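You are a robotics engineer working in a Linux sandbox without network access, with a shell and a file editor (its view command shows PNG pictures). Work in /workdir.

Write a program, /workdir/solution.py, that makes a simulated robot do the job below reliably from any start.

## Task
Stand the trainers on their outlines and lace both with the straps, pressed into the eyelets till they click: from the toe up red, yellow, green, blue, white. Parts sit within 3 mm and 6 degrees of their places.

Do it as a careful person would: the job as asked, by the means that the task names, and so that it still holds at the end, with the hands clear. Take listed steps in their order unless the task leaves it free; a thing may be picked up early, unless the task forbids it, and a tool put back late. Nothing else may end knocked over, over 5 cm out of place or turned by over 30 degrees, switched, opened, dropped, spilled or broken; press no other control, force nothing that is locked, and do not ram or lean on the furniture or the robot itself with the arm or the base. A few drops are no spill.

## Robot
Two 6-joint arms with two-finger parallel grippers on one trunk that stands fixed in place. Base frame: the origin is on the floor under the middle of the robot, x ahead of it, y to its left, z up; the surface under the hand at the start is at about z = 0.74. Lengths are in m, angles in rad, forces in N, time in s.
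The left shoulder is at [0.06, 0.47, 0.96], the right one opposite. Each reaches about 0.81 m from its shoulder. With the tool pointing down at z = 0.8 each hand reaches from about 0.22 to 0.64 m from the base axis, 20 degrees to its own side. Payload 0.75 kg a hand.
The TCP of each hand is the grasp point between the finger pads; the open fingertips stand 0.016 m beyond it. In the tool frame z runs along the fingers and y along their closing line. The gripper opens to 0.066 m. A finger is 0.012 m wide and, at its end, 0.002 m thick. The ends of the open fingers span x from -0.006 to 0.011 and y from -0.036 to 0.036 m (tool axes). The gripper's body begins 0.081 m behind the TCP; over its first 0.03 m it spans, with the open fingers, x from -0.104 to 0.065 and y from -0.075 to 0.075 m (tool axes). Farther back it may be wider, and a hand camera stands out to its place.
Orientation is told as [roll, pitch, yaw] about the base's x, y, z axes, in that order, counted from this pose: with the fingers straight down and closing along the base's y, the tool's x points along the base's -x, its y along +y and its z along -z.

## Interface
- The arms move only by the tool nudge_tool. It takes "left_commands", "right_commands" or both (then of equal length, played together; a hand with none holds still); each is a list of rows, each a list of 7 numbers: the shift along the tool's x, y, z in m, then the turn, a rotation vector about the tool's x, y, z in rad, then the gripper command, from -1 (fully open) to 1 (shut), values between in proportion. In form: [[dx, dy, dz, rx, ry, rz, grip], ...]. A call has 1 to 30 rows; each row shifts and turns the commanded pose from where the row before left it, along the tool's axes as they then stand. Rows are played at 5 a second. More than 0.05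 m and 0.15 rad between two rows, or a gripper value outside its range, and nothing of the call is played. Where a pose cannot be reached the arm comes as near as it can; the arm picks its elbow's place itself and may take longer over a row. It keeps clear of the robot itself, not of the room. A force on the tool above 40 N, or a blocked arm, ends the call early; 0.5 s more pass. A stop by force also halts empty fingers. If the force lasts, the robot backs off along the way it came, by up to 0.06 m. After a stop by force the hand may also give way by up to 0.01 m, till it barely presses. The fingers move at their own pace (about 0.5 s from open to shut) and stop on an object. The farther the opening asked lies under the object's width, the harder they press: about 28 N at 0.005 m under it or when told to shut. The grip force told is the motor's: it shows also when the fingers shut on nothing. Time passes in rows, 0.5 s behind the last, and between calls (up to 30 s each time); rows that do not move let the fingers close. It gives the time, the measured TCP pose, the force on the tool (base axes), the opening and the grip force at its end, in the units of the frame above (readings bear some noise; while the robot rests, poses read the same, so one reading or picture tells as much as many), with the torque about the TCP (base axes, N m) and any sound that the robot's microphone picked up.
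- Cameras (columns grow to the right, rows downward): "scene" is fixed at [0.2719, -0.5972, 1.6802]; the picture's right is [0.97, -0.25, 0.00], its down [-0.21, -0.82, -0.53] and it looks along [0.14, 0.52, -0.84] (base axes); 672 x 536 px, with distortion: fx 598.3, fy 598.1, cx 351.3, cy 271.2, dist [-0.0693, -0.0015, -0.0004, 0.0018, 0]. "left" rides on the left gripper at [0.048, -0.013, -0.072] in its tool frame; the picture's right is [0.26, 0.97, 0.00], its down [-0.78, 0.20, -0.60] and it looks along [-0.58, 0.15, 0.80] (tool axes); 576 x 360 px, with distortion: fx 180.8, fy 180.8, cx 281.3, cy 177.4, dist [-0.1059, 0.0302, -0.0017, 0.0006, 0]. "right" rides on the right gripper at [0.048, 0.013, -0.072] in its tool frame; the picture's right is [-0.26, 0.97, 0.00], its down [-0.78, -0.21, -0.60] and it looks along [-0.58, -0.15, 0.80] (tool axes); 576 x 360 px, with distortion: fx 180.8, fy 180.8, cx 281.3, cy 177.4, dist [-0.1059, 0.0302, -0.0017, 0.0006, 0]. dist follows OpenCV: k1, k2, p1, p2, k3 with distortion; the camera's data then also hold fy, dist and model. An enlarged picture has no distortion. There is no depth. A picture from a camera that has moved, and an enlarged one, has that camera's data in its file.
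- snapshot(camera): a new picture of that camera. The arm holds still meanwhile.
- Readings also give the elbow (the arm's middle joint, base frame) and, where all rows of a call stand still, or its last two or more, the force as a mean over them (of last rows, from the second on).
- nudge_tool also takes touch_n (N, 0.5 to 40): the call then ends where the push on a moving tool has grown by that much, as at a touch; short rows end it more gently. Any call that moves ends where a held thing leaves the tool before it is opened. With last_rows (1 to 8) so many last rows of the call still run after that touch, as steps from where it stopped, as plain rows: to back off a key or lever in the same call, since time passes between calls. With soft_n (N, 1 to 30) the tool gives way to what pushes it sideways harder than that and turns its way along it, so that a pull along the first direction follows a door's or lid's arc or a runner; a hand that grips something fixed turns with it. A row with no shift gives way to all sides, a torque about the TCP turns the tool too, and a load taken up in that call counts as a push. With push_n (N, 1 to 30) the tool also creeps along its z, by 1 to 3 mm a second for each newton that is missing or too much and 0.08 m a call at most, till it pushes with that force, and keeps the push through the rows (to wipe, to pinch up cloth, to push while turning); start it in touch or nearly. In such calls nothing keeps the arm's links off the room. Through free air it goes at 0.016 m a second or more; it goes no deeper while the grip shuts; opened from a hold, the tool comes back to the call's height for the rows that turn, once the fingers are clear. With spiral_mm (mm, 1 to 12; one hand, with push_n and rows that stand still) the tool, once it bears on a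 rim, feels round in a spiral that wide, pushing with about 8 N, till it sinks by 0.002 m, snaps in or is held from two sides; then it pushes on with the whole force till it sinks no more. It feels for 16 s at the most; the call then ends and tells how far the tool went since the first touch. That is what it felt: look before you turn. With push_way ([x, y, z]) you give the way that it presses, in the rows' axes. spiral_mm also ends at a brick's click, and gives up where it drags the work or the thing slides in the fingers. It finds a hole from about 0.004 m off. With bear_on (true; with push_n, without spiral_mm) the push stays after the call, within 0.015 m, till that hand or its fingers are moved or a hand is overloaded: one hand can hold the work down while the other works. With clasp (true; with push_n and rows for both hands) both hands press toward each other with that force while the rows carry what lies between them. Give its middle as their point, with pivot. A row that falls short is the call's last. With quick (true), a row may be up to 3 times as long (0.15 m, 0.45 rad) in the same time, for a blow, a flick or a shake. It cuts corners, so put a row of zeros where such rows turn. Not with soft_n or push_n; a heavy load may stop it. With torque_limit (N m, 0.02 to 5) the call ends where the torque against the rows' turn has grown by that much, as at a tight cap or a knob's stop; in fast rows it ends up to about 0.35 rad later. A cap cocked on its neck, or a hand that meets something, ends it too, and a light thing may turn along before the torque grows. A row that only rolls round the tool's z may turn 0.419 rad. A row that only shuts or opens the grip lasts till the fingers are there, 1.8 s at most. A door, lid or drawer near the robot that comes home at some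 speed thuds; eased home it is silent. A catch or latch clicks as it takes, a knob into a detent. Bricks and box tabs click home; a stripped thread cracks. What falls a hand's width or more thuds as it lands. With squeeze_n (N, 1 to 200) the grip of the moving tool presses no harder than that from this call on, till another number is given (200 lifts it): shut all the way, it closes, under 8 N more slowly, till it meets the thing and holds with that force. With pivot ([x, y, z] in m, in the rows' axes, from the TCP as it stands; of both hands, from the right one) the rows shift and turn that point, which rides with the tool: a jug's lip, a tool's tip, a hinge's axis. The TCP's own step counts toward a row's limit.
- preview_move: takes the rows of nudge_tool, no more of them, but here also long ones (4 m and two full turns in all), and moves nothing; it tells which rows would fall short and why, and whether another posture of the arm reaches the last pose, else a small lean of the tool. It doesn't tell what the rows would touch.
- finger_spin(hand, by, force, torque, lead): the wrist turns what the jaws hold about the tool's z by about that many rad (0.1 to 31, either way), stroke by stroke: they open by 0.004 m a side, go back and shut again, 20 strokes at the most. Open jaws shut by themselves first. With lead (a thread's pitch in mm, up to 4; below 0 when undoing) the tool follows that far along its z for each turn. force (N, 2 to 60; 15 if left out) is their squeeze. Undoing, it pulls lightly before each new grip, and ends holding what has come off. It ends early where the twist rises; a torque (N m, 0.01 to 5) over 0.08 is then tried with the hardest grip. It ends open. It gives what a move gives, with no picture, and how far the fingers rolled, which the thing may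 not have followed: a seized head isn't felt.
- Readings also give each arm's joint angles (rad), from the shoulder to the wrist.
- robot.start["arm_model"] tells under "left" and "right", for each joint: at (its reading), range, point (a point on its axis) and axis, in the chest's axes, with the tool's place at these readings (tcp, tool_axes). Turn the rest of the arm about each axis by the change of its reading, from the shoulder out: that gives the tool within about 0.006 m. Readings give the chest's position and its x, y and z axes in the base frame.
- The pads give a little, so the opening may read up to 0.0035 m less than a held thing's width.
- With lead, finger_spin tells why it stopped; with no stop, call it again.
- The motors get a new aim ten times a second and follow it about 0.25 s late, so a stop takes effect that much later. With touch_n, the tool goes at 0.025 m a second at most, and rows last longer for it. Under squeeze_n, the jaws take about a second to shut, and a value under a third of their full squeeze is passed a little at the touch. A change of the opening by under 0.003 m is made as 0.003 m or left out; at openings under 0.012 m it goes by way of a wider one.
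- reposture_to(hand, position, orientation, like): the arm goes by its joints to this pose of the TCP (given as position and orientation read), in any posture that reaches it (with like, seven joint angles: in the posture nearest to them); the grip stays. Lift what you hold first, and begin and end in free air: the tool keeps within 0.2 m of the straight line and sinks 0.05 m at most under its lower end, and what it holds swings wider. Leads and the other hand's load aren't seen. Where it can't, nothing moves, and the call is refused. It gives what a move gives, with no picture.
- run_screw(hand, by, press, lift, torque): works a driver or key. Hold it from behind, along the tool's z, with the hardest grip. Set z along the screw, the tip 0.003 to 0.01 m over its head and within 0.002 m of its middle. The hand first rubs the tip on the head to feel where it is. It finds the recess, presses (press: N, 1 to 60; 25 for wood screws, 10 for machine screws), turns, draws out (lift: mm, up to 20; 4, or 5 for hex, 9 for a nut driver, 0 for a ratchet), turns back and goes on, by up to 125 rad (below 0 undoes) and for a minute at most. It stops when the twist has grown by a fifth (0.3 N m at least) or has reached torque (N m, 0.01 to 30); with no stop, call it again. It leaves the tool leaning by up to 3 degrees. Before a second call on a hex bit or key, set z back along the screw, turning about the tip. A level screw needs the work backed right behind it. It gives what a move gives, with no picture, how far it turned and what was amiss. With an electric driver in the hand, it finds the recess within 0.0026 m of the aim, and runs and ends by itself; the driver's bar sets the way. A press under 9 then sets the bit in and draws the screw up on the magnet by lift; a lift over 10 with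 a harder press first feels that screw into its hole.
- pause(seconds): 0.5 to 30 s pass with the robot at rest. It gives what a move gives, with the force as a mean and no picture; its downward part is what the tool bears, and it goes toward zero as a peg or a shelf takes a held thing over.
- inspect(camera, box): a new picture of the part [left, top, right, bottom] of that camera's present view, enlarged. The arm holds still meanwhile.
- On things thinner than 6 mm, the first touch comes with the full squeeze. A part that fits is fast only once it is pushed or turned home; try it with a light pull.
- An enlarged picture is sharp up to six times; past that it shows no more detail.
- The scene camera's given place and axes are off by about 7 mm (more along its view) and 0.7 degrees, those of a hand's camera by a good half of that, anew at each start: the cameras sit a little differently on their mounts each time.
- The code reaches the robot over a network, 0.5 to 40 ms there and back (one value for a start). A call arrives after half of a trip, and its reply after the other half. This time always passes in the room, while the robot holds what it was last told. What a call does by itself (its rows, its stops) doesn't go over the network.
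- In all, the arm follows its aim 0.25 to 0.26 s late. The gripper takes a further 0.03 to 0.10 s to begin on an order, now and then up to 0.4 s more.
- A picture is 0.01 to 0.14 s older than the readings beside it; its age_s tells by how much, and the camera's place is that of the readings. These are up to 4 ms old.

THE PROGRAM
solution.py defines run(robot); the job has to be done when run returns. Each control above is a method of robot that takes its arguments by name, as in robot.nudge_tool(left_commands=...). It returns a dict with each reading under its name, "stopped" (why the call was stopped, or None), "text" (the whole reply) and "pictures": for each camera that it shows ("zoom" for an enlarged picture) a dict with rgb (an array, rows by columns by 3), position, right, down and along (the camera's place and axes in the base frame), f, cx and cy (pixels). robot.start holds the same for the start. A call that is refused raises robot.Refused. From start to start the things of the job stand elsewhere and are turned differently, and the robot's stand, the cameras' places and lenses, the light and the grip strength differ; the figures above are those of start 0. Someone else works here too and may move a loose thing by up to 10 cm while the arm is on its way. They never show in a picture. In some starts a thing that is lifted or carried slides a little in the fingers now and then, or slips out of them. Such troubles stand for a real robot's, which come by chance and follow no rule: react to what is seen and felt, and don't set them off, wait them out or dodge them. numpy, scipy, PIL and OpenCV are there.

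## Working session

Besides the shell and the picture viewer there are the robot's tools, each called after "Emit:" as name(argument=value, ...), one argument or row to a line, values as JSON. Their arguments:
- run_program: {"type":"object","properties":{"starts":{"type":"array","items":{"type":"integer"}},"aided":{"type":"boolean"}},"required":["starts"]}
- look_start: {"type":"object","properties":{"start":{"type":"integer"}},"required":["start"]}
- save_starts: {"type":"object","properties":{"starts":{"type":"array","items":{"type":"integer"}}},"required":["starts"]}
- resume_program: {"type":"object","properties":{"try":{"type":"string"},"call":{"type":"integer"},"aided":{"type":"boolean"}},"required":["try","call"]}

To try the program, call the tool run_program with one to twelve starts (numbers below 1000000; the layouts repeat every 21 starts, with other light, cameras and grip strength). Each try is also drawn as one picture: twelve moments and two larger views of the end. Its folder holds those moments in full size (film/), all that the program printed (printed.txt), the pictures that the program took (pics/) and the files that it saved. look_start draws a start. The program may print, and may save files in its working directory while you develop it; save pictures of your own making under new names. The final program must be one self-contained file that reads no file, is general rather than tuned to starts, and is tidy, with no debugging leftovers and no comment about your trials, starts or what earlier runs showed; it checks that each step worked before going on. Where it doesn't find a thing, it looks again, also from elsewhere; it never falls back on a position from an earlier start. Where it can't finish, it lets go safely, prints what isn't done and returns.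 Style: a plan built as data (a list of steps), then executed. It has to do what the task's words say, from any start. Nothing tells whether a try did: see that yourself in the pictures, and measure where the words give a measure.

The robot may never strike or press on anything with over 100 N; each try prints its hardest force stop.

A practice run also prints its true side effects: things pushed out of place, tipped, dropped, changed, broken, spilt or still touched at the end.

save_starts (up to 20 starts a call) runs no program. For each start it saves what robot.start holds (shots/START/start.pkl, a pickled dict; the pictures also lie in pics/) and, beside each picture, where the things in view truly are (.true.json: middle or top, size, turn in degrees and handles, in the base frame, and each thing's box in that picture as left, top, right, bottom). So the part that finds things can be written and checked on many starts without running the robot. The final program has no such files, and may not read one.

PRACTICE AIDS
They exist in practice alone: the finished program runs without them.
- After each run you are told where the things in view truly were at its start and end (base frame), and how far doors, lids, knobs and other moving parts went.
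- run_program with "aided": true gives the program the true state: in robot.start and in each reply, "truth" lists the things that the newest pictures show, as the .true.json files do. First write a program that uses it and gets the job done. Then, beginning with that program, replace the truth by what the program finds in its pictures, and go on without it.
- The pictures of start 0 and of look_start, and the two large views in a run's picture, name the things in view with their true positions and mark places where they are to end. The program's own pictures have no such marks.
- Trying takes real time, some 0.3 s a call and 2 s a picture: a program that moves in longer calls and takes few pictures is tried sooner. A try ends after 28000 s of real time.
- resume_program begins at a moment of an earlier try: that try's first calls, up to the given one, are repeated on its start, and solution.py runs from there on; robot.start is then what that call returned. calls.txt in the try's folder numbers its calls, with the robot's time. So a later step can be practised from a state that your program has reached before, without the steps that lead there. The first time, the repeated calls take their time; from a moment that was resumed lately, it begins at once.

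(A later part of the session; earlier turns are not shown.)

```bash
cd /workdir; cat src/10_geometry.py src/20_shapes.py src/30_vision.py
```

```text
"""Stand two trainers on their outlines and lace them with press-in straps.

Every part is found by fitting its outline to enlarged pictures, so that it is
known relative to the fingers that are about to touch it.  Lengths are in
metres unless a name or a factor MM says otherwise.
"""
import re

import cv2
import numpy as np
from scipy.interpolate import CubicSpline
from scipy.optimize import least_squares
from scipy.spatial.transform import Rotation

MM = 0.001
DEG = np.pi / 180
X, Y, Z = np.eye(3)
TABLE = 0.74
WORKSPACE = np.array([[0.18, -0.5, TABLE], [0.82, 0.58, TABLE + 0.03]])
CLEAR = TABLE + 0.175


class Failed(Exception):
    """A step did not work."""


# ---------------------------------------------------------------- geometry

def unit(v):
    v = np.asarray(v, float)
    return v / np.linalg.norm(v, axis=-1, keepdims=True)


def rot(vector):
    return cv2.Rodrigues(np.asarray(vector, float))[0]


def rotvec(matrix):
    return Rotation.from_matrix(matrix[:3, :3]).as_rotvec()


def pose(rotation=None, place=None):
    out = np.eye(4)
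    if rotation is not None:
        out[:3, :3] = rotation
    if place is not None:
        out[:3, 3] = place
    return out


def shift(vector):
    return pose(None, vector)


def step(six):
    """The pose for a shift and a rotation vector."""
    return pose(rot(six[3:]), six[:3])


def between(a, b):
    """Shift and rotation vector that lead from pose a to pose b, in a's axes."""
    d = inverse(a) @ b
    return np.r_[d[:3, 3], rotvec(d)]


def inverse(m):
    return pose(m[:3, :3].T, -m[:3, :3].T @ m[:3, 3])


def carry(m, points):
    return np.asarray(points) @ m[:3, :3].T + m[:3, 3]


def frame(z, y, place):
    """The pose with this z axis whose y axis is as near to y as it can be."""
    z = unit(z)
    y = unit(y - z * np.dot(y, z))
    return pose(np.c_[np.cross(y, z), y, z], place)


def flat(x, y, z, yaw):
    return pose(rot(Z * yaw), [x, y, z])


def yaw_of(m):
    return np.arctan2(m[1, 0], m[0, 0])


def heading(azimuth):
    return np.array([np.cos(azimuth), np.sin(azimuth), 0.0])


def downward(tilt, azimuth):
    """The direction that points down and leans by tilt toward azimuth."""
    return np.sin(tilt) * heading(azimuth) - np.cos(tilt) * Z


def gap(a, b):
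    return np.linalg.norm(a[:3, 3] - b[:3, 3])


def angle(a, b):
    return np.linalg.norm(rotvec(a[:3, :3].T @ b[:3, :3]))


# ------------------------------------------------------------------ shapes
# Strap axes: x along it, z up (the pins point down), origin midway between
# the undersides of its two heads.  Trainer axes: x from toe to heel, origin
# under its middle.  Tip axes: the tool's, origin midway between the fingertips.

COLOURS = ("red", "yellow", "green", "blue", "white")
PIN_SPAN = dict(zip(COLOURS, np.array([48.55, 53.1, 54.8, 56.5, 59.5]) * MM))
PIN_LENGTH = 8.5 * MM
BLOCK_HALF = np.array([7.94, 4.47, 5.39]) * MM
BLOCK = np.array([0, 0, 9.56]) * MM
EYELETS = np.array([
    [[-33.30, -24.46, 80.59], [-33.29, 24.09, 80.59]],
    [[-17.40, -27.20, 89.41], [-17.40, 25.91, 89.41]],
    [[-1.55, -28.22, 98.26], [-1.55, 26.57, 98.26]],
    [[14.32, -29.06, 107.10], [14.32, 27.43, 107.10]],
    [[30.38, -30.57, 114.70], [30.38, 28.95, 114.70]]]) * MM
EYELET_SLOPES = np.array([30, 30, 30, 30, 20]) * DEG
SEAT_HEIGHT = 2.9 * MM
BOARD = TABLE + 0.0125
RACK = TABLE + 0.014
OUTLINES_APART = 0.136
TIP = shift([0.0025, 0, 0.016])
FULL_OPENING = 0.066


def circle(count):
    t = np.linspace(0, 2 * np.pi, count, endpoint=False)
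    return np.c_[np.cos(t), np.sin(t), np.zeros(count)]


class Solid:
    """A union of convex lumps, seen by its silhouette."""

    def __init__(self, lumps, shown=None):
        self.lumps = lumps
        self.points = np.vstack(lumps)
        self.shown = shown

    def hulls(self, picture, where):
        for lump in self.lumps:
            uv = picture.project(carry(where, lump))
            order = cv2.convexHull(uv.astype(np.float32), returnPoints=False)[:, 0]
            yield lump[order], uv[order]

    def outline(self, picture, where, spacing=4.0):
        """Points on the silhouette and its outward normals in the picture."""
        points, normals, owners, sides = [], [], [], []
        for k, (corners, uv) in enumerate(self.hulls(picture, where)):
            edge = np.roll(uv, -1, 0) - uv
            length = np.linalg.norm(edge, axis=1) + 1e-9
            out = np.c_[edge[:, 1], -edge[:, 0]] / length[:, None]
            out *= np.sign((out * (uv - uv.mean(0))).sum())
            sides.append((out, (out * uv).sum(1)))
            run = np.r_[0, np.cumsum(length)]
            at = np.arange(spacing / 2, run[-1], spacing)
            i = np.searchsorted(run, at) - 1
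            part = ((at - run[i]) / length[i])[:, None]
            points.append(corners[i] * (1 - part) + np.roll(corners, -1, 0)[i] * part)
            normals.append(out[i])
            owners.append(np.full(len(i), k))
        points, normals, owners = map(np.concatenate, (points, normals, owners))
        probes = picture.project(carry(where, points)) + 1.5 * normals
        keep = self.shown(points) if self.shown else np.ones(len(points), bool)
        for k, (out, offset) in enumerate(sides):
            keep &= (owners == k) | ((probes @ out.T - offset).max(1) > 0)
        return points[keep], normals[keep]

    def mask(self, picture, where):
        out = np.zeros(picture.rgb.shape[:2], np.uint8)
        for _, uv in self.hulls(picture, where):
            corners = np.round(np.clip(uv, -8000, 8000) * 8).astype(np.int32)
            cv2.fillConvexPoly(out, corners, 1, shift=3)
        return out


def strap_solid(colour):
    half, ring = PIN_SPAN[colour] / 2, circle(16)
    t = np.linspace(0, np.pi / 2, 4)
    ball = np.array([[np.cos(a) * np.cos(b), np.cos(a) * np.sin(b), np.sin(a)]
                     for a in t for b in t])
    corner = BLOCK_HALF + (ball - 1) * 2.4 * MM
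    lumps = [BLOCK + np.vstack([corner * [i, j, k]
                                for i in (-1, 1) for j in (-1, 1) for k in (-1, 1)])]
    for end in (-1, 1):
        for profile in ([(3.9, 0), (3.9, 3.04), (3.06, 3.88)],
                        [(1.44, 0), (1.44, -6.9), (0.6, -8.5)]):
            lumps.append(np.vstack([(ring * r + Z * z) * MM + X * end * half
                                    for r, z in profile]))
        cuts = [X * end * x + MM * (ring[:, [2, 0, 1]] * [0, 3.23, 1.7]
                                    + Z * (7.11 - 5.05 * (x / half) ** 1.94))
                for x in np.linspace(7 * MM, half - 2 * MM, 4)]
        lumps += [np.vstack(cuts[i:i + 2]) for i in range(3)]
    return Solid(lumps)


STRAPS = {colour: strap_solid(colour) for colour in COLOURS}
SEATED = {colour: Solid(solid.lumps, lambda points: points[:, 2] > -MM) for colour, solid in STRAPS.items()}


def finger_solid(opening, length=0.022):
    lumps = [np.array([[x, side * (opening / 2 + y), -back]
                       for back in (0, length)
                       for x, skew in ((4.95 * MM + 0.199 * back, 0.028),
                                       (-4.95 * MM - 0.339 * back, -0.028))
                       for y in (0.089 * back - 0.09 * MM, 1.48 * MM + (0.408 + skew) * back)])
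             for side in (-1, 1)]
    return Solid(lumps, lambda points: points[:, 2] > 0.002 - length)


def lattice(low, high, spacing):
    """Points that fill a box."""
    axes = [np.linspace(a, b, int((b - a) / spacing) + 2) for a, b in zip(low, high)]
    return np.stack(np.meshgrid(*axes), -1).reshape(-1, len(axes))


HAND = MM * np.vstack([lattice(low, high, 16) for low, high in (
    ([-22, -75, -120], [22, 75, -97]),
    ([-107, -24, -150], [-30, 24, -97]),
    ([30, -28, -110], [63, 28, -88]),
    ([-35, -40, -220], [35, 40, -120]))])


class Eyelets:
    """The metal rings of one trainer, seen by their inner and outer edges."""

    RADIUS, WIRE = 3.45 * MM, 0.7 * MM

    def __init__(self, mirrored):
        self.pairs = EYELETS * [1, -1 if mirrored else 1, 1]
        self.points = self.pairs.reshape(-1, 3)

    def rings(self):
        """For each ring: its middle, its axis and its spokes."""
        for pair, slope in zip(self.pairs, EYELET_SLOPES):
            for middle in pair:
                lean = rot(-Y * slope) @ rot(-X * np.sign(middle[1]) * 7.5 * DEG)
                yield middle, lean[:, 2], self.RADIUS * circle(14) @ lean.T

    def outline(self, picture, where):
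        eye = carry(inverse(where), picture.pose[:3, 3])
        points, outward = [], []
        for middle, axis, spokes in self.rings():
            across = unit(np.cross(np.cross(axis, spokes), middle + spokes - eye))
            for sign in (1, -1):
                points.append(middle + spokes + sign * self.WIRE * across)
                outward.append(sign * across)
        points, outward = np.vstack(points), np.vstack(outward)
        uv = picture.project(carry(where, points))
        return points, unit(picture.project(carry(where, points + outward * 1e-4)) - uv)


class Outline:
    """A sole's outline painted on the board, in the axes of the trainer that belongs there."""

    SIDES = [-1.7, 18.5, 35.8, 40.0, 38.2, 34.8, 40.2, 49.8, 52.4, 49.9, 41.5, 28.0, 10.8,
             -8.0, -26.5, -41.2, -50.3, -52.4, -47.6, -42.5, -42.9, -44.0, -39.4, -22.1, -1.7]

    def __init__(self, mirrored):
        side = CubicSpline(np.linspace(0, 2 * np.pi, len(self.SIDES)), self.SIDES, bc_type="periodic")
        t = np.linspace(0, 2 * np.pi, 160, endpoint=False)
        mirror = [1, -1 if mirrored else 1, 1]
        self.points = np.c_[148.0 * np.cos(t), side(t), 0 * t] * mirror * MM
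        self.outward = unit(np.c_[side(t, 1), 148.0 * np.sin(t), 0 * t]) * mirror

    def outline(self, picture, where):
        along = np.cross(Z, self.outward)
        uv, beside, out = (picture.project(carry(where, self.points + 1e-4 * way))
                           for way in (0, along, self.outward))
        normals = unit(beside - uv)[:, ::-1] * [1, -1]
        return self.points, normals * np.sign((normals * (out - uv)).sum(1))[:, None]

# ------------------------------------------------------------------ vision

def blur(image, sigma):
    return cv2.GaussianBlur(image, (0, 0), sigma)


def camera_pose(data):
    u, _, v = np.linalg.svd(np.c_[data["right"], data["down"], data["along"]])
    return pose(u @ v, data["position"])


class Picture:
    """An enlarged picture, which has no distortion, and where it was taken from."""

    def __init__(self, data, where, joints=None):
        self.rgb = data["rgb"]
        self.f = data["f"]
        self.centre = np.array([data["cx"], data["cy"]])
        self.size = np.array(self.rgb.shape[1::-1])
        self.pose = where
        self.joints = joints
        self.hidden = np.zeros(self.rgb.shape[:2], np.uint8)
        self.layers = {}

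    def local(self, points):
        return (np.asarray(points) - self.pose[:3, 3]) @ self.pose[:3, :3]

    def project(self, points):
        p = self.local(points)
        return p[..., :2] / np.maximum(p[..., 2:], 1e-3) * self.f + self.centre

    def on_level(self, uv, height):
        """Where the rays through these pixels meet the level at this height."""
        xy = (np.asarray(uv, float) - self.centre) / self.f
        rays = np.c_[xy, np.ones(len(xy))] @ self.pose[:3, :3].T
        return self.pose[:3, 3] + rays * ((height - self.pose[2, 3]) / rays[:, 2])[:, None]

    def pixels_per_metre(self, point):
        return self.f / self.local(point)[2]

    def shows(self, uv):
        inside = (uv > 2).all(-1) & (uv < self.size - 3).all(-1)
        i = np.clip(uv, 0, self.size - 1).astype(int)
        return inside & (self.hidden[i[..., 1], i[..., 0]] == 0)

    def hide(self, solid, where, margin=3):
        grown = cv2.dilate(solid.mask(self, where), np.ones((2 * margin + 1,) * 2, np.uint8))
        self.hidden = self.hidden | grown

    def layer(self, name):
        """A grey picture that is high where the pixels look like the named stuff."""
        if name not in self.layers:
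            r, g, b = cv2.split(blur(self.rgb.astype(np.float32), 0.7))
            total = (r + g + b + 60) / 2
            self.layers[name] = {
                "red": lambda: (r - 1.5 * g + 0.5 * b) / total,
                "yellow": lambda: ((r + g) / 2 - b) / total,
                "green": lambda: (g - (r + b) / 2) / total,
                "blue": lambda: (b - r) / total,
                "white": lambda: (np.minimum(np.minimum(r, g), b) - 1.5 * np.maximum(r - b - total / 8, 0)) / 255,
                "metal": lambda: np.minimum(np.minimum(r, g), b) / 255,
                "finger": lambda: -np.minimum(np.maximum(np.maximum(r, g), b), 130) / 255,
                "paint": lambda: (b - r) / total,
            }[name]()
        return self.layers[name]


def sample(layer, uv):
    uv = uv.astype(np.float32)
    return cv2.remap(layer, uv[..., 0], uv[..., 1], cv2.INTER_LINEAR,
                     borderMode=cv2.BORDER_REPLICATE)


def nearest_edges(layer, uv, normals, reach, shaded):
    """How far along each normal the layer falls off most steeply, and how steeply.

    A shaded thing may also be darker than what lies behind it.
    """
    s = np.arange(-np.ceil(reach) - 1, np.ceil(reach) + 2)
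    values = sample(layer, uv[:, None] + s[None, :, None] * normals[:, None])
    fall, s = values[:, :-2] - values[:, 2:], s[1:-1]
    if shaded:
        fall = np.maximum(fall, -0.8 * fall)
    k = np.clip((fall * np.exp(-(s / reach) ** 2)).argmax(1), 1, len(s) - 2)
    before, peak, after = (fall[np.arange(len(k)), k + d] for d in (-1, 0, 1))
    fine = (after - before) / (2 * np.maximum(2 * peak - before - after, 1e-6))
    return s[k] + np.clip(fine, -1, 1), peak


class Fit:
    """A shape's pose, refined from a guess by the edges in one picture.

    spread: how far the guess may be off, as shifts and turns in the shape's axes.
    reach: how far from the guess an edge is looked for at first.
    """

    def __init__(self, picture, shape, stuff, guess, spread, reach, contrast=0.02):
        self.picture, self.pose = picture, guess
        self.support, self.count, self.information = 0.0, 0, np.zeros((6, 6))
        stiffness = 1 / np.asarray(spread, float) ** 2
        layer = picture.layer(stuff)
        first = reach * picture.pixels_per_metre(carry(guess, shape.points.mean(0)))
        reaches = [r for r in first * 0.62 ** np.arange(8) if r > 3.5] + [3.5, 3, 3]
        for r in reaches:
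            points, normals = shape.outline(picture, self.pose)
            uv = picture.project(carry(self.pose, points))
            seen = picture.shows(uv)
            if seen.sum() < 12:
                return
            points, normals, uv = points[seen], normals[seen], uv[seen]
            along, steep = nearest_edges(blur(layer, r / 10) if r > 8 else layer, uv, normals, r,
                                         stuff == "white")
            targets = uv + normals * along[:, None]
            clear = np.clip(steep / max(np.percentile(steep, 60), 1e-4), 0, 1) ** 2
            scale = max(r / 4, 0.7)
            for _ in range(3):
                world = carry(self.pose, points)
                miss = ((picture.project(world) - targets) * normals).sum(1)
                p = picture.local(world)
                pull = np.c_[normals, -(normals * p[:, :2]).sum(1) / p[:, 2]] * picture.f / p[:, 2:]
                pull = pull @ picture.pose[:3, :3].T @ self.pose[:3, :3]
                slope = np.c_[pull, np.cross(points, pull)]
                weight = clear / (scale ** 2 + miss ** 2) / 4
                self.information = slope.T @ (slope * weight[:, None])
                self.pose = self.pose @ step(-np.linalg.solve(
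                    self.information + np.diag(stiffness),
                    slope.T @ (weight * miss) + stiffness * between(guess, self.pose)))
        tangents = normals[:, ::-1] * [1, -1]
        askew = abs(sample(layer, (targets + tangents)[None]) - sample(layer, (targets - tangents)[None]))[0]
        agree = (abs(miss) < 1.3) & (steep > contrast) & (askew < 0.7 * steep)
        self.support, self.count = agree.mean(), int(agree.sum())


def spread(shifts, turns):
    """Six uncertainties from millimetres and degrees, each one number or three."""
    return np.r_[np.broadcast_to(shifts, 3) * MM, np.broadcast_to(turns, 3) * DEG]


def slide(picture, solid, stuff, where, reach, part=None):
    """The shift in pixels, up to reach, that best lays a silhouette on the picture."""
    scale = picture.pixels_per_metre(carry(where, solid.points.mean(0)))
    fine, wide = max(0.4 * MM * scale, 1), 1.8 * MM * scale
    mask = solid.mask(picture, where).astype(np.float32)
    pattern = blur(mask, fine) - blur(mask, wide)
    if part is not None:
        pattern *= part
    layer = picture.layer(stuff)
    pad = int(reach * scale)
    seen = (picture.hidden == 0).astype(np.float32)
    detail = seen * (blur(layer, fine) - blur(layer * seen, wide) / (blur(seen, wide) + 1e-3))
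    detail = cv2.copyMakeBorder(detail, *[pad] * 4, cv2.BORDER_CONSTANT, value=0)
    _, score, _, at = cv2.minMaxLoc(cv2.matchTemplate(detail, pattern, cv2.TM_CCORR))
    return np.array(at, float) - pad, score / max((pattern ** 2).sum(), 1e-6)


def bright_rings(picture, diameter):
    """Middles of the bright rings of about this many pixels that lie on black."""
    layer = picture.layer("metal")
    size = int(diameter) | 1
    ridges = cv2.morphologyEx(layer, cv2.MORPH_TOPHAT, np.ones((size, size), np.uint8))
    bright = ((ridges > 0.13) & (layer - ridges < 0.27)).astype(np.uint8)
    _, labels, stats, _ = cv2.connectedComponentsWithStats(bright)
    found = []
    for x, y, w, h, _ in stats[1:]:
        if 0.55 * diameter < max(w, h) < 1.9 * diameter and min(w, h) > 0.25 * diameter:
            middle = np.array([x + (w - 1) / 2, y + (h - 1) / 2])
            if layer[int(middle[1] + 0.5), int(middle[0] + 0.5)] < 0.75 * layer[y:y + h, x:x + w].max():
                found.append(middle)
    return np.array(found).reshape(-1, 2)


def spot_eyelets(picture, eyelets, near, radius):
    """Roughly, the pose of a trainer whose eyelets lie within radius of a point."""
    model, floor = eyelets.points, near[2] - eyelets.points[:, 2].mean()
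    uv = bright_rings(picture, 8.3 * MM * picture.pixels_per_metre(near))
    uv = uv[np.linalg.norm(picture.on_level(uv, near[2]) - near, axis=1) < radius]
    if len(uv) < 6:
        return None
    places = np.array([picture.on_level(uv, floor + point[2])[:, :2] for point in model])
    best, best_score = None, 5.0
    for a, b in ((0, 6), (1, 7), (2, 8), (3, 9), (0, 1), (4, 5), (8, 9)):
        span = (model[b] - model[a])[:2]
        seen = places[b][None] - places[a][:, None]
        fitting = abs(np.linalg.norm(seen, axis=2) / np.linalg.norm(span) - 1) < 0.15
        for i, j in zip(*np.nonzero(fitting)):
            yaw = np.arctan2(*seen[i, j][::-1]) - np.arctan2(*span[::-1])
            middle = places[a, i] + places[b, j] - (rot(Z * yaw) @ (model[a] + model[b]))[:2]
            guess = flat(*middle / 2, floor, yaw)
            misses = np.linalg.norm(places - carry(guess, model)[:, None, :2], axis=2)
            score = np.exp(-(misses.min(1) / (6 * MM)) ** 2).sum()
            if score > best_score:
                best, best_score = guess, score
    return best


def fit_eyelets(picture, eyelets, guess, doubt, reach=6 * MM):
    """Fit a trainer by its rings, each sought within reach of where the guess has it."""
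    layer, middles, targets = picture.layer("metal"), [], []
    for middle, _, spokes in eyelets.rings():
        scale = picture.pixels_per_metre(carry(guess, middle))
        shifts = scale * lattice([-reach] * 2, [reach] * 2, 0.4 * MM)[:, None]
        inner, wire, outer = (picture.project(carry(guess, middle + k * spokes)) + shifts
                              for k in (0.45, 1, 1.55))
        ridge = sample(layer, wire) - np.maximum(sample(layer, inner), sample(layer, outer))
        score = (np.clip(ridge, -0.05, 0.15) * picture.shows(wire)).mean(1)
        if score.max() > 0.05:
            middles.append(middle)
            targets.append(picture.project(carry(guess, middle))
                           + shifts[score > 0.93 * score.max(), 0].mean(0))
    centre = shift(eyelets.points.mean(0))

    def residuals(six):
        seen = picture.project(carry(guess @ centre @ step(six) @ inverse(centre), middles))
        return np.r_[(seen - targets).ravel() / (0.3 * MM * scale), six / doubt]

    if middles:
        six = least_squares(residuals, np.zeros(6), x_scale=0.01, loss="soft_l1").x
        six = least_squares(residuals, six, x_scale=0.01, loss="cauchy").x
        guess = guess @ centre @ step(six) @ inverse(centre)
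    return Fit(picture, eyelets, "metal", guess, doubt, 0.8 * MM)


def find_eyelets(picture, eyelets, near, radius):
    """The pose of a trainer near a point; the rows look alike, so their neighbours are tried too."""
    guess = spot_eyelets(picture, eyelets, near, radius)
    if guess is None:
        return None
    row = (eyelets.pairs[2] - eyelets.pairs[1]).mean(0)
    fits = [fit_eyelets(picture, eyelets, guess @ shift(k * row), spread(15, 8), 8 * MM)
            for k in (0, -1, 1)]
    return max(fits, key=lambda fit: fit.count).pose


class Map:
    """A level of the room seen from above, redrawn from a picture."""

    def __init__(self, picture, low, high, height, spacing):
        self.picture, self.low, self.spacing = picture, np.array(low[:2]), spacing
        x, y = np.meshgrid(*(np.arange(a, b, spacing) for a, b in zip(low[:2], high[:2])))
        self.points = np.stack([x, y, np.full_like(x, height)], -1)
        self.uv = picture.project(self.points)

    def layer(self, name):
        fine = self.spacing * self.picture.pixels_per_metre(self.points.mean((0, 1)))
        return sample(blur(self.picture.layer(name), 0.3 * fine), self.uv)


def spot_board(picture):
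    """Roughly, the pose of the point midway between the two outlines."""
    seen = Map(picture, *WORKSPACE, BOARD, 3 * MM)
    paint, best = np.clip(seen.layer("paint"), -0.35, 0), (0.4, None)
    for yaw in np.arange(-20, 21, 2.5) * DEG:
        pattern = np.zeros((89, 109), np.uint8)
        for side in (-1, 1):
            points = (Outline(side > 0).points + Y * side * OUTLINES_APART / 2) @ rot(Z * yaw).T
            cv2.fillPoly(pattern, [np.round(points[:, :2] / seen.spacing + [54, 44]).astype(int)], 1)
        match = cv2.matchTemplate(paint, pattern.astype(np.float32), cv2.TM_CCOEFF_NORMED)
        _, score, _, (column, row) = cv2.minMaxLoc(match)
        if score > best[0]:
            best = score, flat(*seen.points[row + 44, column + 54], yaw)
    return best[1]
```

```bash
cd /workdir; cat src/40_arm.py src/50_calibration.py
```

```text
# -------------------------------------------------------------------- arms

MOVING_JOINTS = [0, 1, 3, 4, 5, 6]
AT_REST = np.diag([-1.0, 1, -1])
SCATTER = np.array([1.0, 1.8, 3.0, 3.5, 3.0, 3.5]) * 1e-3
STIFFNESS = np.array([150.0, 205, 205, 45, 50, 10])
ROOM = np.array([0.2, 0.1, 0.55, 0.3, 0.25, 0.25])
ROW_SHIFT, ROW_TURN, MOST_ROWS = 0.048, 0.145, 30


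class Arm:
    """One arm: its kinematics, its calibration and what it was last told.

    Poses are true poses of the tip.  The joints' readings are off by constant
    angles, which are learned from pictures; they also trail their aim by a
    sag plus friction, which is learned from every free move.
    """

    def __init__(self, robot, name):
        self.robot, self.name = robot, name
        self.side = 1 if name == "left" else -1
        start = robot.start
        model = start["arm_model"][name]
        points = np.array(model["point"]) + start["chest position"]
        self.shoulder = points[1]
        ends = [points[1], points[3], points[5], np.add(model["tcp"], start["chest position"])]
        self.links = np.linalg.norm(np.diff(ends, axis=0), axis=1)
        upper = points[3] - points[1]
        self.crank = np.arctan2(np.hypot(*upper[:2]), upper[2]) - model["at"][1]
        self.limits = np.array(model["range"])[MOVING_JOINTS].T + [[0.004], [-0.004]]
        self.limits[0, 2] = self.crank + 0.1
        self.limits[0, 4] = 0.1
        self.offsets, self.calibrated, self.sounds = np.zeros(6), False, []
        self.parked = self.tip_at(np.array([-1.85 * self.side, -0.6, 2.35, 0, 0.95, 0]))
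        self.note(start)
        self.aim = self.joints.copy()
        self.grip = -1.0
        self.lens = start["pictures"][name]
        self.mount = inverse(self.tip) @ camera_pose(self.lens)
        self.lag = np.array([[0, -8, 0, 0, 0, 0], [3, 17, 9, 6, 5, 5]]).T * 1e-3
        self.lag_doubt = np.array([np.diag([s, s / 2]) ** 2 for s in self.lag[:, 1]])

    def tool(self, q):
        turn = rot(Z * q[0])
        forearm = turn @ rot(Y * (q[1] + q[2]))
        hand = forearm @ rot(Z * q[3]) @ rot(Y * q[4]) @ rot(Z * q[5])
        ways = np.c_[turn @ rot(Y * (q[1] + self.crank))[:, 2], forearm[:, 2], hand[:, 2]]
        return pose(hand, self.shoulder + ways @ self.links)

    def solve(self, tool):
        """Joint angles for a pose of the tool; the arm stretches toward what is too far."""
        upper, fore, hand = self.links
        wrist = tool[:3, 3] - hand * tool[:3, 2] - self.shoulder
        bend = np.arccos(np.clip((wrist @ wrist - upper ** 2 - fore ** 2) / (2 * upper * fore), -1, 1))
        lean = (np.arctan2(np.hypot(*wrist[:2]), wrist[2])
                - np.arctan2(fore * np.sin(bend), upper + fore * np.cos(bend)))
        waist = np.arctan2(wrist[1], wrist[0])
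        r = (rot(Z * waist) @ rot(Y * (lean + bend))).T @ tool[:3, :3]
        return np.array([waist, lean - self.crank, bend + self.crank, np.arctan2(r[1, 2], r[0, 2]),
                         np.arccos(np.clip(r[2, 2], -1, 1)), np.arctan2(r[2, 1], -r[2, 0])])

    def tip_at(self, joints):
        return self.tool(joints + self.offsets) @ TIP

    @property
    def tip(self):
        return self.tip_at(self.joints)

    def joints_for(self, tip):
        return self.solve(tip @ inverse(TIP)) - self.offsets

    def strain(self, tip):
        """How near a pose brings the joints to the ends of their ranges; infinite if beyond."""
        q = self.joints_for(tip)
        room = np.minimum(q - self.limits[0], self.limits[1] - q) / ROOM
        return (np.maximum(1 - room, 0) ** 2).sum() if room.min() > 0 else np.inf

    def reaches(self, tip):
        return self.strain(tip) < np.inf

    def note(self, reply):
        turn = Rotation.from_euler("xyz", reply[self.name + "_orientation"]).as_matrix()
        self.joints = self.solve(pose(turn @ AT_REST, reply[self.name + "_position"]))
        self.opening = reply[self.name + "_gripper_width"]
        self.force = np.array(reply[self.name + "_contact_force"])
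        self.sounds += re.findall("snap|pop", str(reply.get("heard")))
        self.reply = reply

    def set_opening(self, opening):
        """Choose the opening that the next rows ask for."""
        self.grip = float(np.clip(1 - 2 * opening / FULL_OPENING, -1, 1))

    def rows_to(self, aims):
        """Rows that lead the commanded pose through these joint angles."""
        rows, last = [], self.aim
        for aim in aims:
            six = between(self.tool(last), self.tool(aim))
            parts = max(np.linalg.norm(six[:3]) / ROW_SHIFT, np.linalg.norm(six[3:]) / ROW_TURN)
            if parts > 1:
                self.aim, before = last, self.aim
                rows += self.rows_to(np.linspace(last, aim, int(parts) + 2)[1:])
                self.aim = before
            else:
                rows.append([*map(float, six), self.grip])
            last = aim
        return rows

    def play(self, aims, **options):
        """Send the arm through these aims and return the last reply."""
        rows = self.rows_to(aims)
        for first in range(0, len(rows), MOST_ROWS):
            reply = self.robot.nudge_tool(
                **{self.name + "_commands": rows[first:first + MOST_ROWS]}, **options)
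            self.note(reply)
            if "out of reach" in reply["text"]:
                self.regain_aim()
                return dict(reply, stopped="a pose was out of reach")
            if reply["stopped"]:
                self.aim = self.joints
                return reply
        self.aim = np.array(aims[-1])
        return reply

    def regain_aim(self):
        """After a row has fallen short the commanded pose is unknown; name one just above the hand."""
        self.aim = self.joints
        above = shift(Z * 0.02) @ self.tool(self.joints)
        try:
            self.note(self.robot.reposture_to(
                hand=self.name, position=above[:3, 3].tolist(), like=self.reply[self.name + "_joint angles"],
                orientation=Rotation.from_matrix(above[:3, :3] @ AT_REST).as_euler("xyz").tolist()))
        except self.robot.Refused:
            return
        self.aim = self.solve(above)

    def follow(self, path, rest=0, learn=True, **options):
        """Move the joints along a path, leading each by as much as it trails."""
        start, last, aims = self.joints, self.joints, []
        for q in path:
            way = np.where(abs(q - last) * len(path) > [4e-4, 4e-4, 6e-4, 3e-3, 1e-3, 3e-3],
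                           np.sign(q - last), 0)
            aims.append(np.clip(q + self.lag[:, 0] + way * self.lag[:, 1], *self.limits))
            pace, last = abs(q - last), q
        reply = self.play(aims + aims[-1:] * rest, **options)
        if learn and not reply["stopped"]:
            self.learn_lag(way, pace * 0.5 ** rest, self.joints - start, path[-1] - start)
        return reply

    def learn_lag(self, way, pace, moved, wanted):
        travel = np.linalg.norm(moved)
        for j in range(6):
            size = self.lag[j, 1]
            self.lag_doubt[j] += np.diag([0.12 + min(travel, 1) * 0.6, 0.06 + min(travel, 1) * 0.2]) ** 2 * size ** 2
            if way[j]:
                trail = self.aim[j] - self.joints[j]
                if abs(wanted[j]) > 1e-3 and moved[j] / wanted[j] < 0.25:
                    trail += way[j] * 0.12 * size
                h = np.array([1, way[j]])
                gain = self.lag_doubt[j] @ h / (h @ self.lag_doubt[j] @ h + (SCATTER[j] + 0.1 * pace[j]) ** 2)
                self.lag[j] += gain * (trail - h @ self.lag[j])
                self.lag_doubt[j] -= np.outer(gain, h @ self.lag_doubt[j])
                self.lag[j, 1] = np.clip(self.lag[j, 1], 1.5e-3, 0.03)

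    def line(self, target, stride=0.03, start=None):
        """Joint angles along the straight way to a pose."""
        start = self.tip if start is None else start
        six = between(start, target)
        count = int(max(np.linalg.norm(six[:3]) / stride, np.linalg.norm(six[3:]) / 0.13)) + 1
        return [self.joints_for(start @ step(six * k / count)) for k in range(1, count + 1)]

    def swing(self, target, start=None):
        """Joint angles along the way to a pose on which all joints turn evenly."""
        first = self.joints if start is None else self.joints_for(start)
        last = self.joints_for(target)
        marks = [self.tool(q) for q in np.linspace(first, last, 9)]
        count = max(max(gap(a, b) / 0.042, angle(a, b) / 0.135) for a, b in zip(marks, marks[1:]))
        return list(np.linspace(first, last, int(8 * count) + 2)[1:])

    def move(self, *targets, stride=0.03, rest=1, **options):
        """Go straight through these poses."""
        path, start = [], self.tip
        for target in targets:
            if not self.reaches(target):
                raise Failed(f"the {self.name} arm cannot reach there")
            path += self.line(target, stride, start)
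            start = target
        return self.follow(path, rest, **options)

    def raised(self, tip):
        """The pose straight above this one at which the hand clears all that stands."""
        lowest = min(carry(tip, HAND)[:, 2].min(), tip[2, 3])
        return shift(Z * max(CLEAR - lowest, 0)) @ tip

    def way_to(self, target):
        """Joint angles along the way up, across and down to a pose."""
        up, over = self.raised(self.tip), self.raised(target)
        path = self.line(up, 0.04) if gap(up, self.tip) > 0.005 else []
        path += path[-1:] + [self.joints_for(self.raised(self.tip_at(q))) for q in self.swing(over, up)]
        if gap(over, target) > 0.005:
            path += path[-1:] + self.line(target, 0.035, over)
        return path

    def is_free(self, target, *further):
        """Whether the way to a pose, and on through further ones, keeps clear of the robot itself."""
        way = self.way_to(target)
        tools = [self.tool(q) for q in (self.aim, *way[::-max(len(way) // 8, 1)][::-1],
                                        *map(self.joints_for, further))]
        rows = [[*map(float, between(a, b)), self.grip] for a, b in zip(tools, tools[1:])]
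        return "fall short" not in self.robot.preview_move(**{self.name + "_commands": rows})["text"]

    def travel(self, target):
        """Go up, across and down to a pose; near full stretch, friction alone may stop a move."""
        if not self.reaches(target):
            raise Failed(f"the {self.name} arm cannot reach there")
        for _ in range(3):
            near = gap(self.tip, target) < 0.06 and angle(self.tip, target) < 0.3
            stopped = self.follow(self.line(target) if near else self.way_to(target), rest=1)["stopped"]
            if not stopped or "force" not in stopped:
                return
        raise Failed("a move was stopped: " + stopped)

    def rest(self, pushing=0.0):
        """Stay where the hand is, pressing down with no more than this force."""
        self.play([self.joints + self.lag[:, 0] + self.leads_for(-Z * pushing, self.joints)])

    def leads_for(self, force, joints):
        """By how much the aims must lead the joints for the tip to push with a force."""
        here = self.tip_at(joints)[:3, 3]
        levers = np.array([self.tip_at(joints + d)[:3, 3] - here for d in np.eye(6) * 1e-4]) / 1e-4
        return levers @ force / STIFFNESS

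    def work_fingers(self, opening, **options):
        """Open or shut without moving."""
        self.set_opening(opening)
        return self.play([self.aim], **options)

    def view(self, point, tilt, azimuth, distance, roll=0.0, lead=17 * DEG):
        """Bring the camera to see a point along a slanted way, by lead clear of the tool's axis."""
        for more in np.arange(0, 50, 5) * DEG:
            way = downward(tilt + more, azimuth)
            turn = frame(way, heading(azimuth + 90 * DEG + roll), point)[:3, :3] @ rot(Y * lead)
            view = pose(turn, point - way * distance - turn @ self.mount[:3, 3])
            view = shift(way * gap(view, self.raised(view)) / way[2]) @ view
            if self.strain(view) < 0.3 and self.is_free(view):
                self.travel(view)
                return True
        return False

    def look(self, points, margin=0.01):
        """An enlarged picture of these points from the hand's camera."""
        data = enlarge(self.robot, self.name, self.lens, self.tip @ self.mount, points, margin)
        picture = Picture(data, self.tip @ self.mount, self.joints)
        picture.hide(finger_solid(self.opening, 0.045), self.tip)
        return picture


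def enlarge(robot, camera, lens, where, points, margin):
    """The camera's data and enlarged picture for a box round these points."""
    local = carry(inverse(where), np.reshape(points, (-1, 3)))
    local = np.vstack([local + margin * d for d in (X, -X, Y, -Y)])
    local[:, 2] = np.maximum(local[:, 2], np.linalg.norm(local[:, :2], axis=1) / 2)
    matrix = np.array([[lens["f"], 0, lens["cx"]], [0, lens.get("fy", lens["f"]), lens["cy"]], [0, 0, 1]])
    uv = cv2.projectPoints(local, np.zeros(3), np.zeros(3), matrix,
                           np.asarray(lens.get("dist", np.zeros(5)), float))[0].reshape(-1, 2)
    size = np.array(lens["rgb"].shape[1::-1])
    low, high = np.clip(uv.min(0), 0, size), np.clip(uv.max(0), 0, size)
    half = size / 2 * np.clip(((high - low) / size).max(), 1 / 6, 1)
    middle = np.clip((low + high) / 2, half, size - half)
    box = [int(round(v)) for v in (*(middle - half), *(middle + half))]
    return robot.inspect(camera=camera, box=box)["pictures"]["zoom"]


def survey(robot):
    """The workspace as the scene camera shows it, pieced together from enlarged pictures."""
    lens = robot.start["pictures"]["scene"]
    where, tile = camera_pose(lens), np.array(lens["rgb"].shape[1::-1])
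    f = np.linalg.norm(where[:3, 3] - WORKSPACE.mean(0)) / (0.7 * MM)
    local = carry(inverse(where), lattice(*WORKSPACE, 0.02))
    uv = local[:, :2] / local[:, 2:] * f
    low, size = uv.min(0), np.ptp(uv, axis=0).astype(int)
    rgb, hidden = np.zeros((*size[::-1], 3), np.uint8), np.ones(size[::-1], np.uint8)
    part = size / np.ceil(size / (0.97 * tile))
    for corner in np.unique(np.minimum((uv - low) // part, np.round(size / part) - 1), axis=0):
        edges = (low + part * (corner + lattice([-0.05] * 2, [1.05] * 2, 2))) / f
        data = enlarge(robot, "scene", lens, where, carry(where, np.c_[edges, np.ones(4)]), 0)
        zoom = f / data["f"]
        warp = np.c_[np.eye(2) * zoom, -low - zoom * np.array([data["cx"], data["cy"]])]
        covered = cv2.warpAffine(np.full(tile[::-1], 255, np.uint8), warp, size) == 255
        rgb[covered], hidden[covered] = cv2.warpAffine(data["rgb"], warp, size)[covered], 0
    picture = Picture(dict(rgb=rgb, f=f, cx=-low[0], cy=-low[1]), where)
    picture.hidden = hidden
    return picture


def together(*moves):
    """Lead both arms through their paths at once; each move is (arm, path)."""
    plans = {arm: [q + arm.lag[:, 0] for q in path] for arm, path in moves}
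    rows = {arm: arm.rows_to(aims) for arm, aims in plans.items()}
    count = max(map(len, rows.values())) + 2
    for arm in rows:
        rows[arm] += [[0.0] * 6 + [arm.grip]] * (count - len(rows[arm]))
    for first in range(0, count, MOST_ROWS):
        reply = arm.robot.nudge_tool(**{arm.name + "_commands": rows[arm][first:first + MOST_ROWS]
                                        for arm in rows})
        for arm in rows:
            arm.note(reply)
            arm.aim = arm.joints if reply["stopped"] else plans[arm][-1]
        if reply["stopped"]:
            raise Failed("a move was stopped: " + str(reply["stopped"]))


# ------------------------------------------------------------- calibration

def find_fingers(arm):
    """Learn where the camera sits by the fingertips in its picture; False if unclear."""
    fingers = finger_solid(arm.opening)
    ends = np.array([lump[:4].mean(0) for lump in fingers.lumps])
    picture = arm.look(carry(arm.tip, ends), 0.016)
    picture.hidden[:] = 0
    rows, columns = np.mgrid[:picture.size[1], :picture.size[0]]
    seen = []
    for lump, uv in zip(fingers.lumps, picture.project(carry(arm.tip, ends))):
        near = np.hypot(columns - uv[0], rows - uv[1]) < 0.1 * picture.f
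        seen.append(uv + slide(picture, Solid([lump]), "finger", arm.tip, 0.012, near)[0])
    off = least_squares(lambda d: (picture.project(carry(arm.tip, ends + d)) - seen).ravel(),
                        np.zeros(3), x_scale=MM).x
    fit = Fit(picture, fingers, "finger", arm.tip @ shift(off), spread(10, 0.4), 2 * MM)
    if fit.support < 0.6 or gap(fit.pose, arm.tip) > 0.015:
        return False
    arm.mount = inverse(fit.pose) @ picture.pose
    return True


def learn_offsets(arm, outlines, trainers):
    """Learn the joints' offsets from views of an outline and of a standing trainer.

    Returns the pose of the outline.
    """
    def seen(fit, x):
        camera = arm.tool(fit.picture.joints + x[:6]) @ TIP @ arm.mount @ step(x[10:])
        return camera @ inverse(fit.picture.pose) @ fit.pose

    def residuals(x):
        misses = [between(flat(*x[6:10]), seen(fit, x)) / spread(0.6, 0.3) for fit in outlines]
        for fit in trainers:
            stands = seen(fit, x)
            misses.append([(stands[2, 3] - TABLE) / MM, *stands[:2, 2] / (0.4 * DEG)])
        return np.concatenate([*misses, x[:6] / (1.7 * DEG), [(x[8] - BOARD) / MM],
                               x[10:] / spread(0.5, 0.25)])

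    first = outlines[0].pose
    x = np.r_[arm.offsets, first[:2, 3], BOARD, yaw_of(first), np.zeros(6)]
    x = least_squares(residuals, x, x_scale=0.01, loss="soft_l1").x
    arm.offsets = x[:6]
    return flat(*x[6:10])
```

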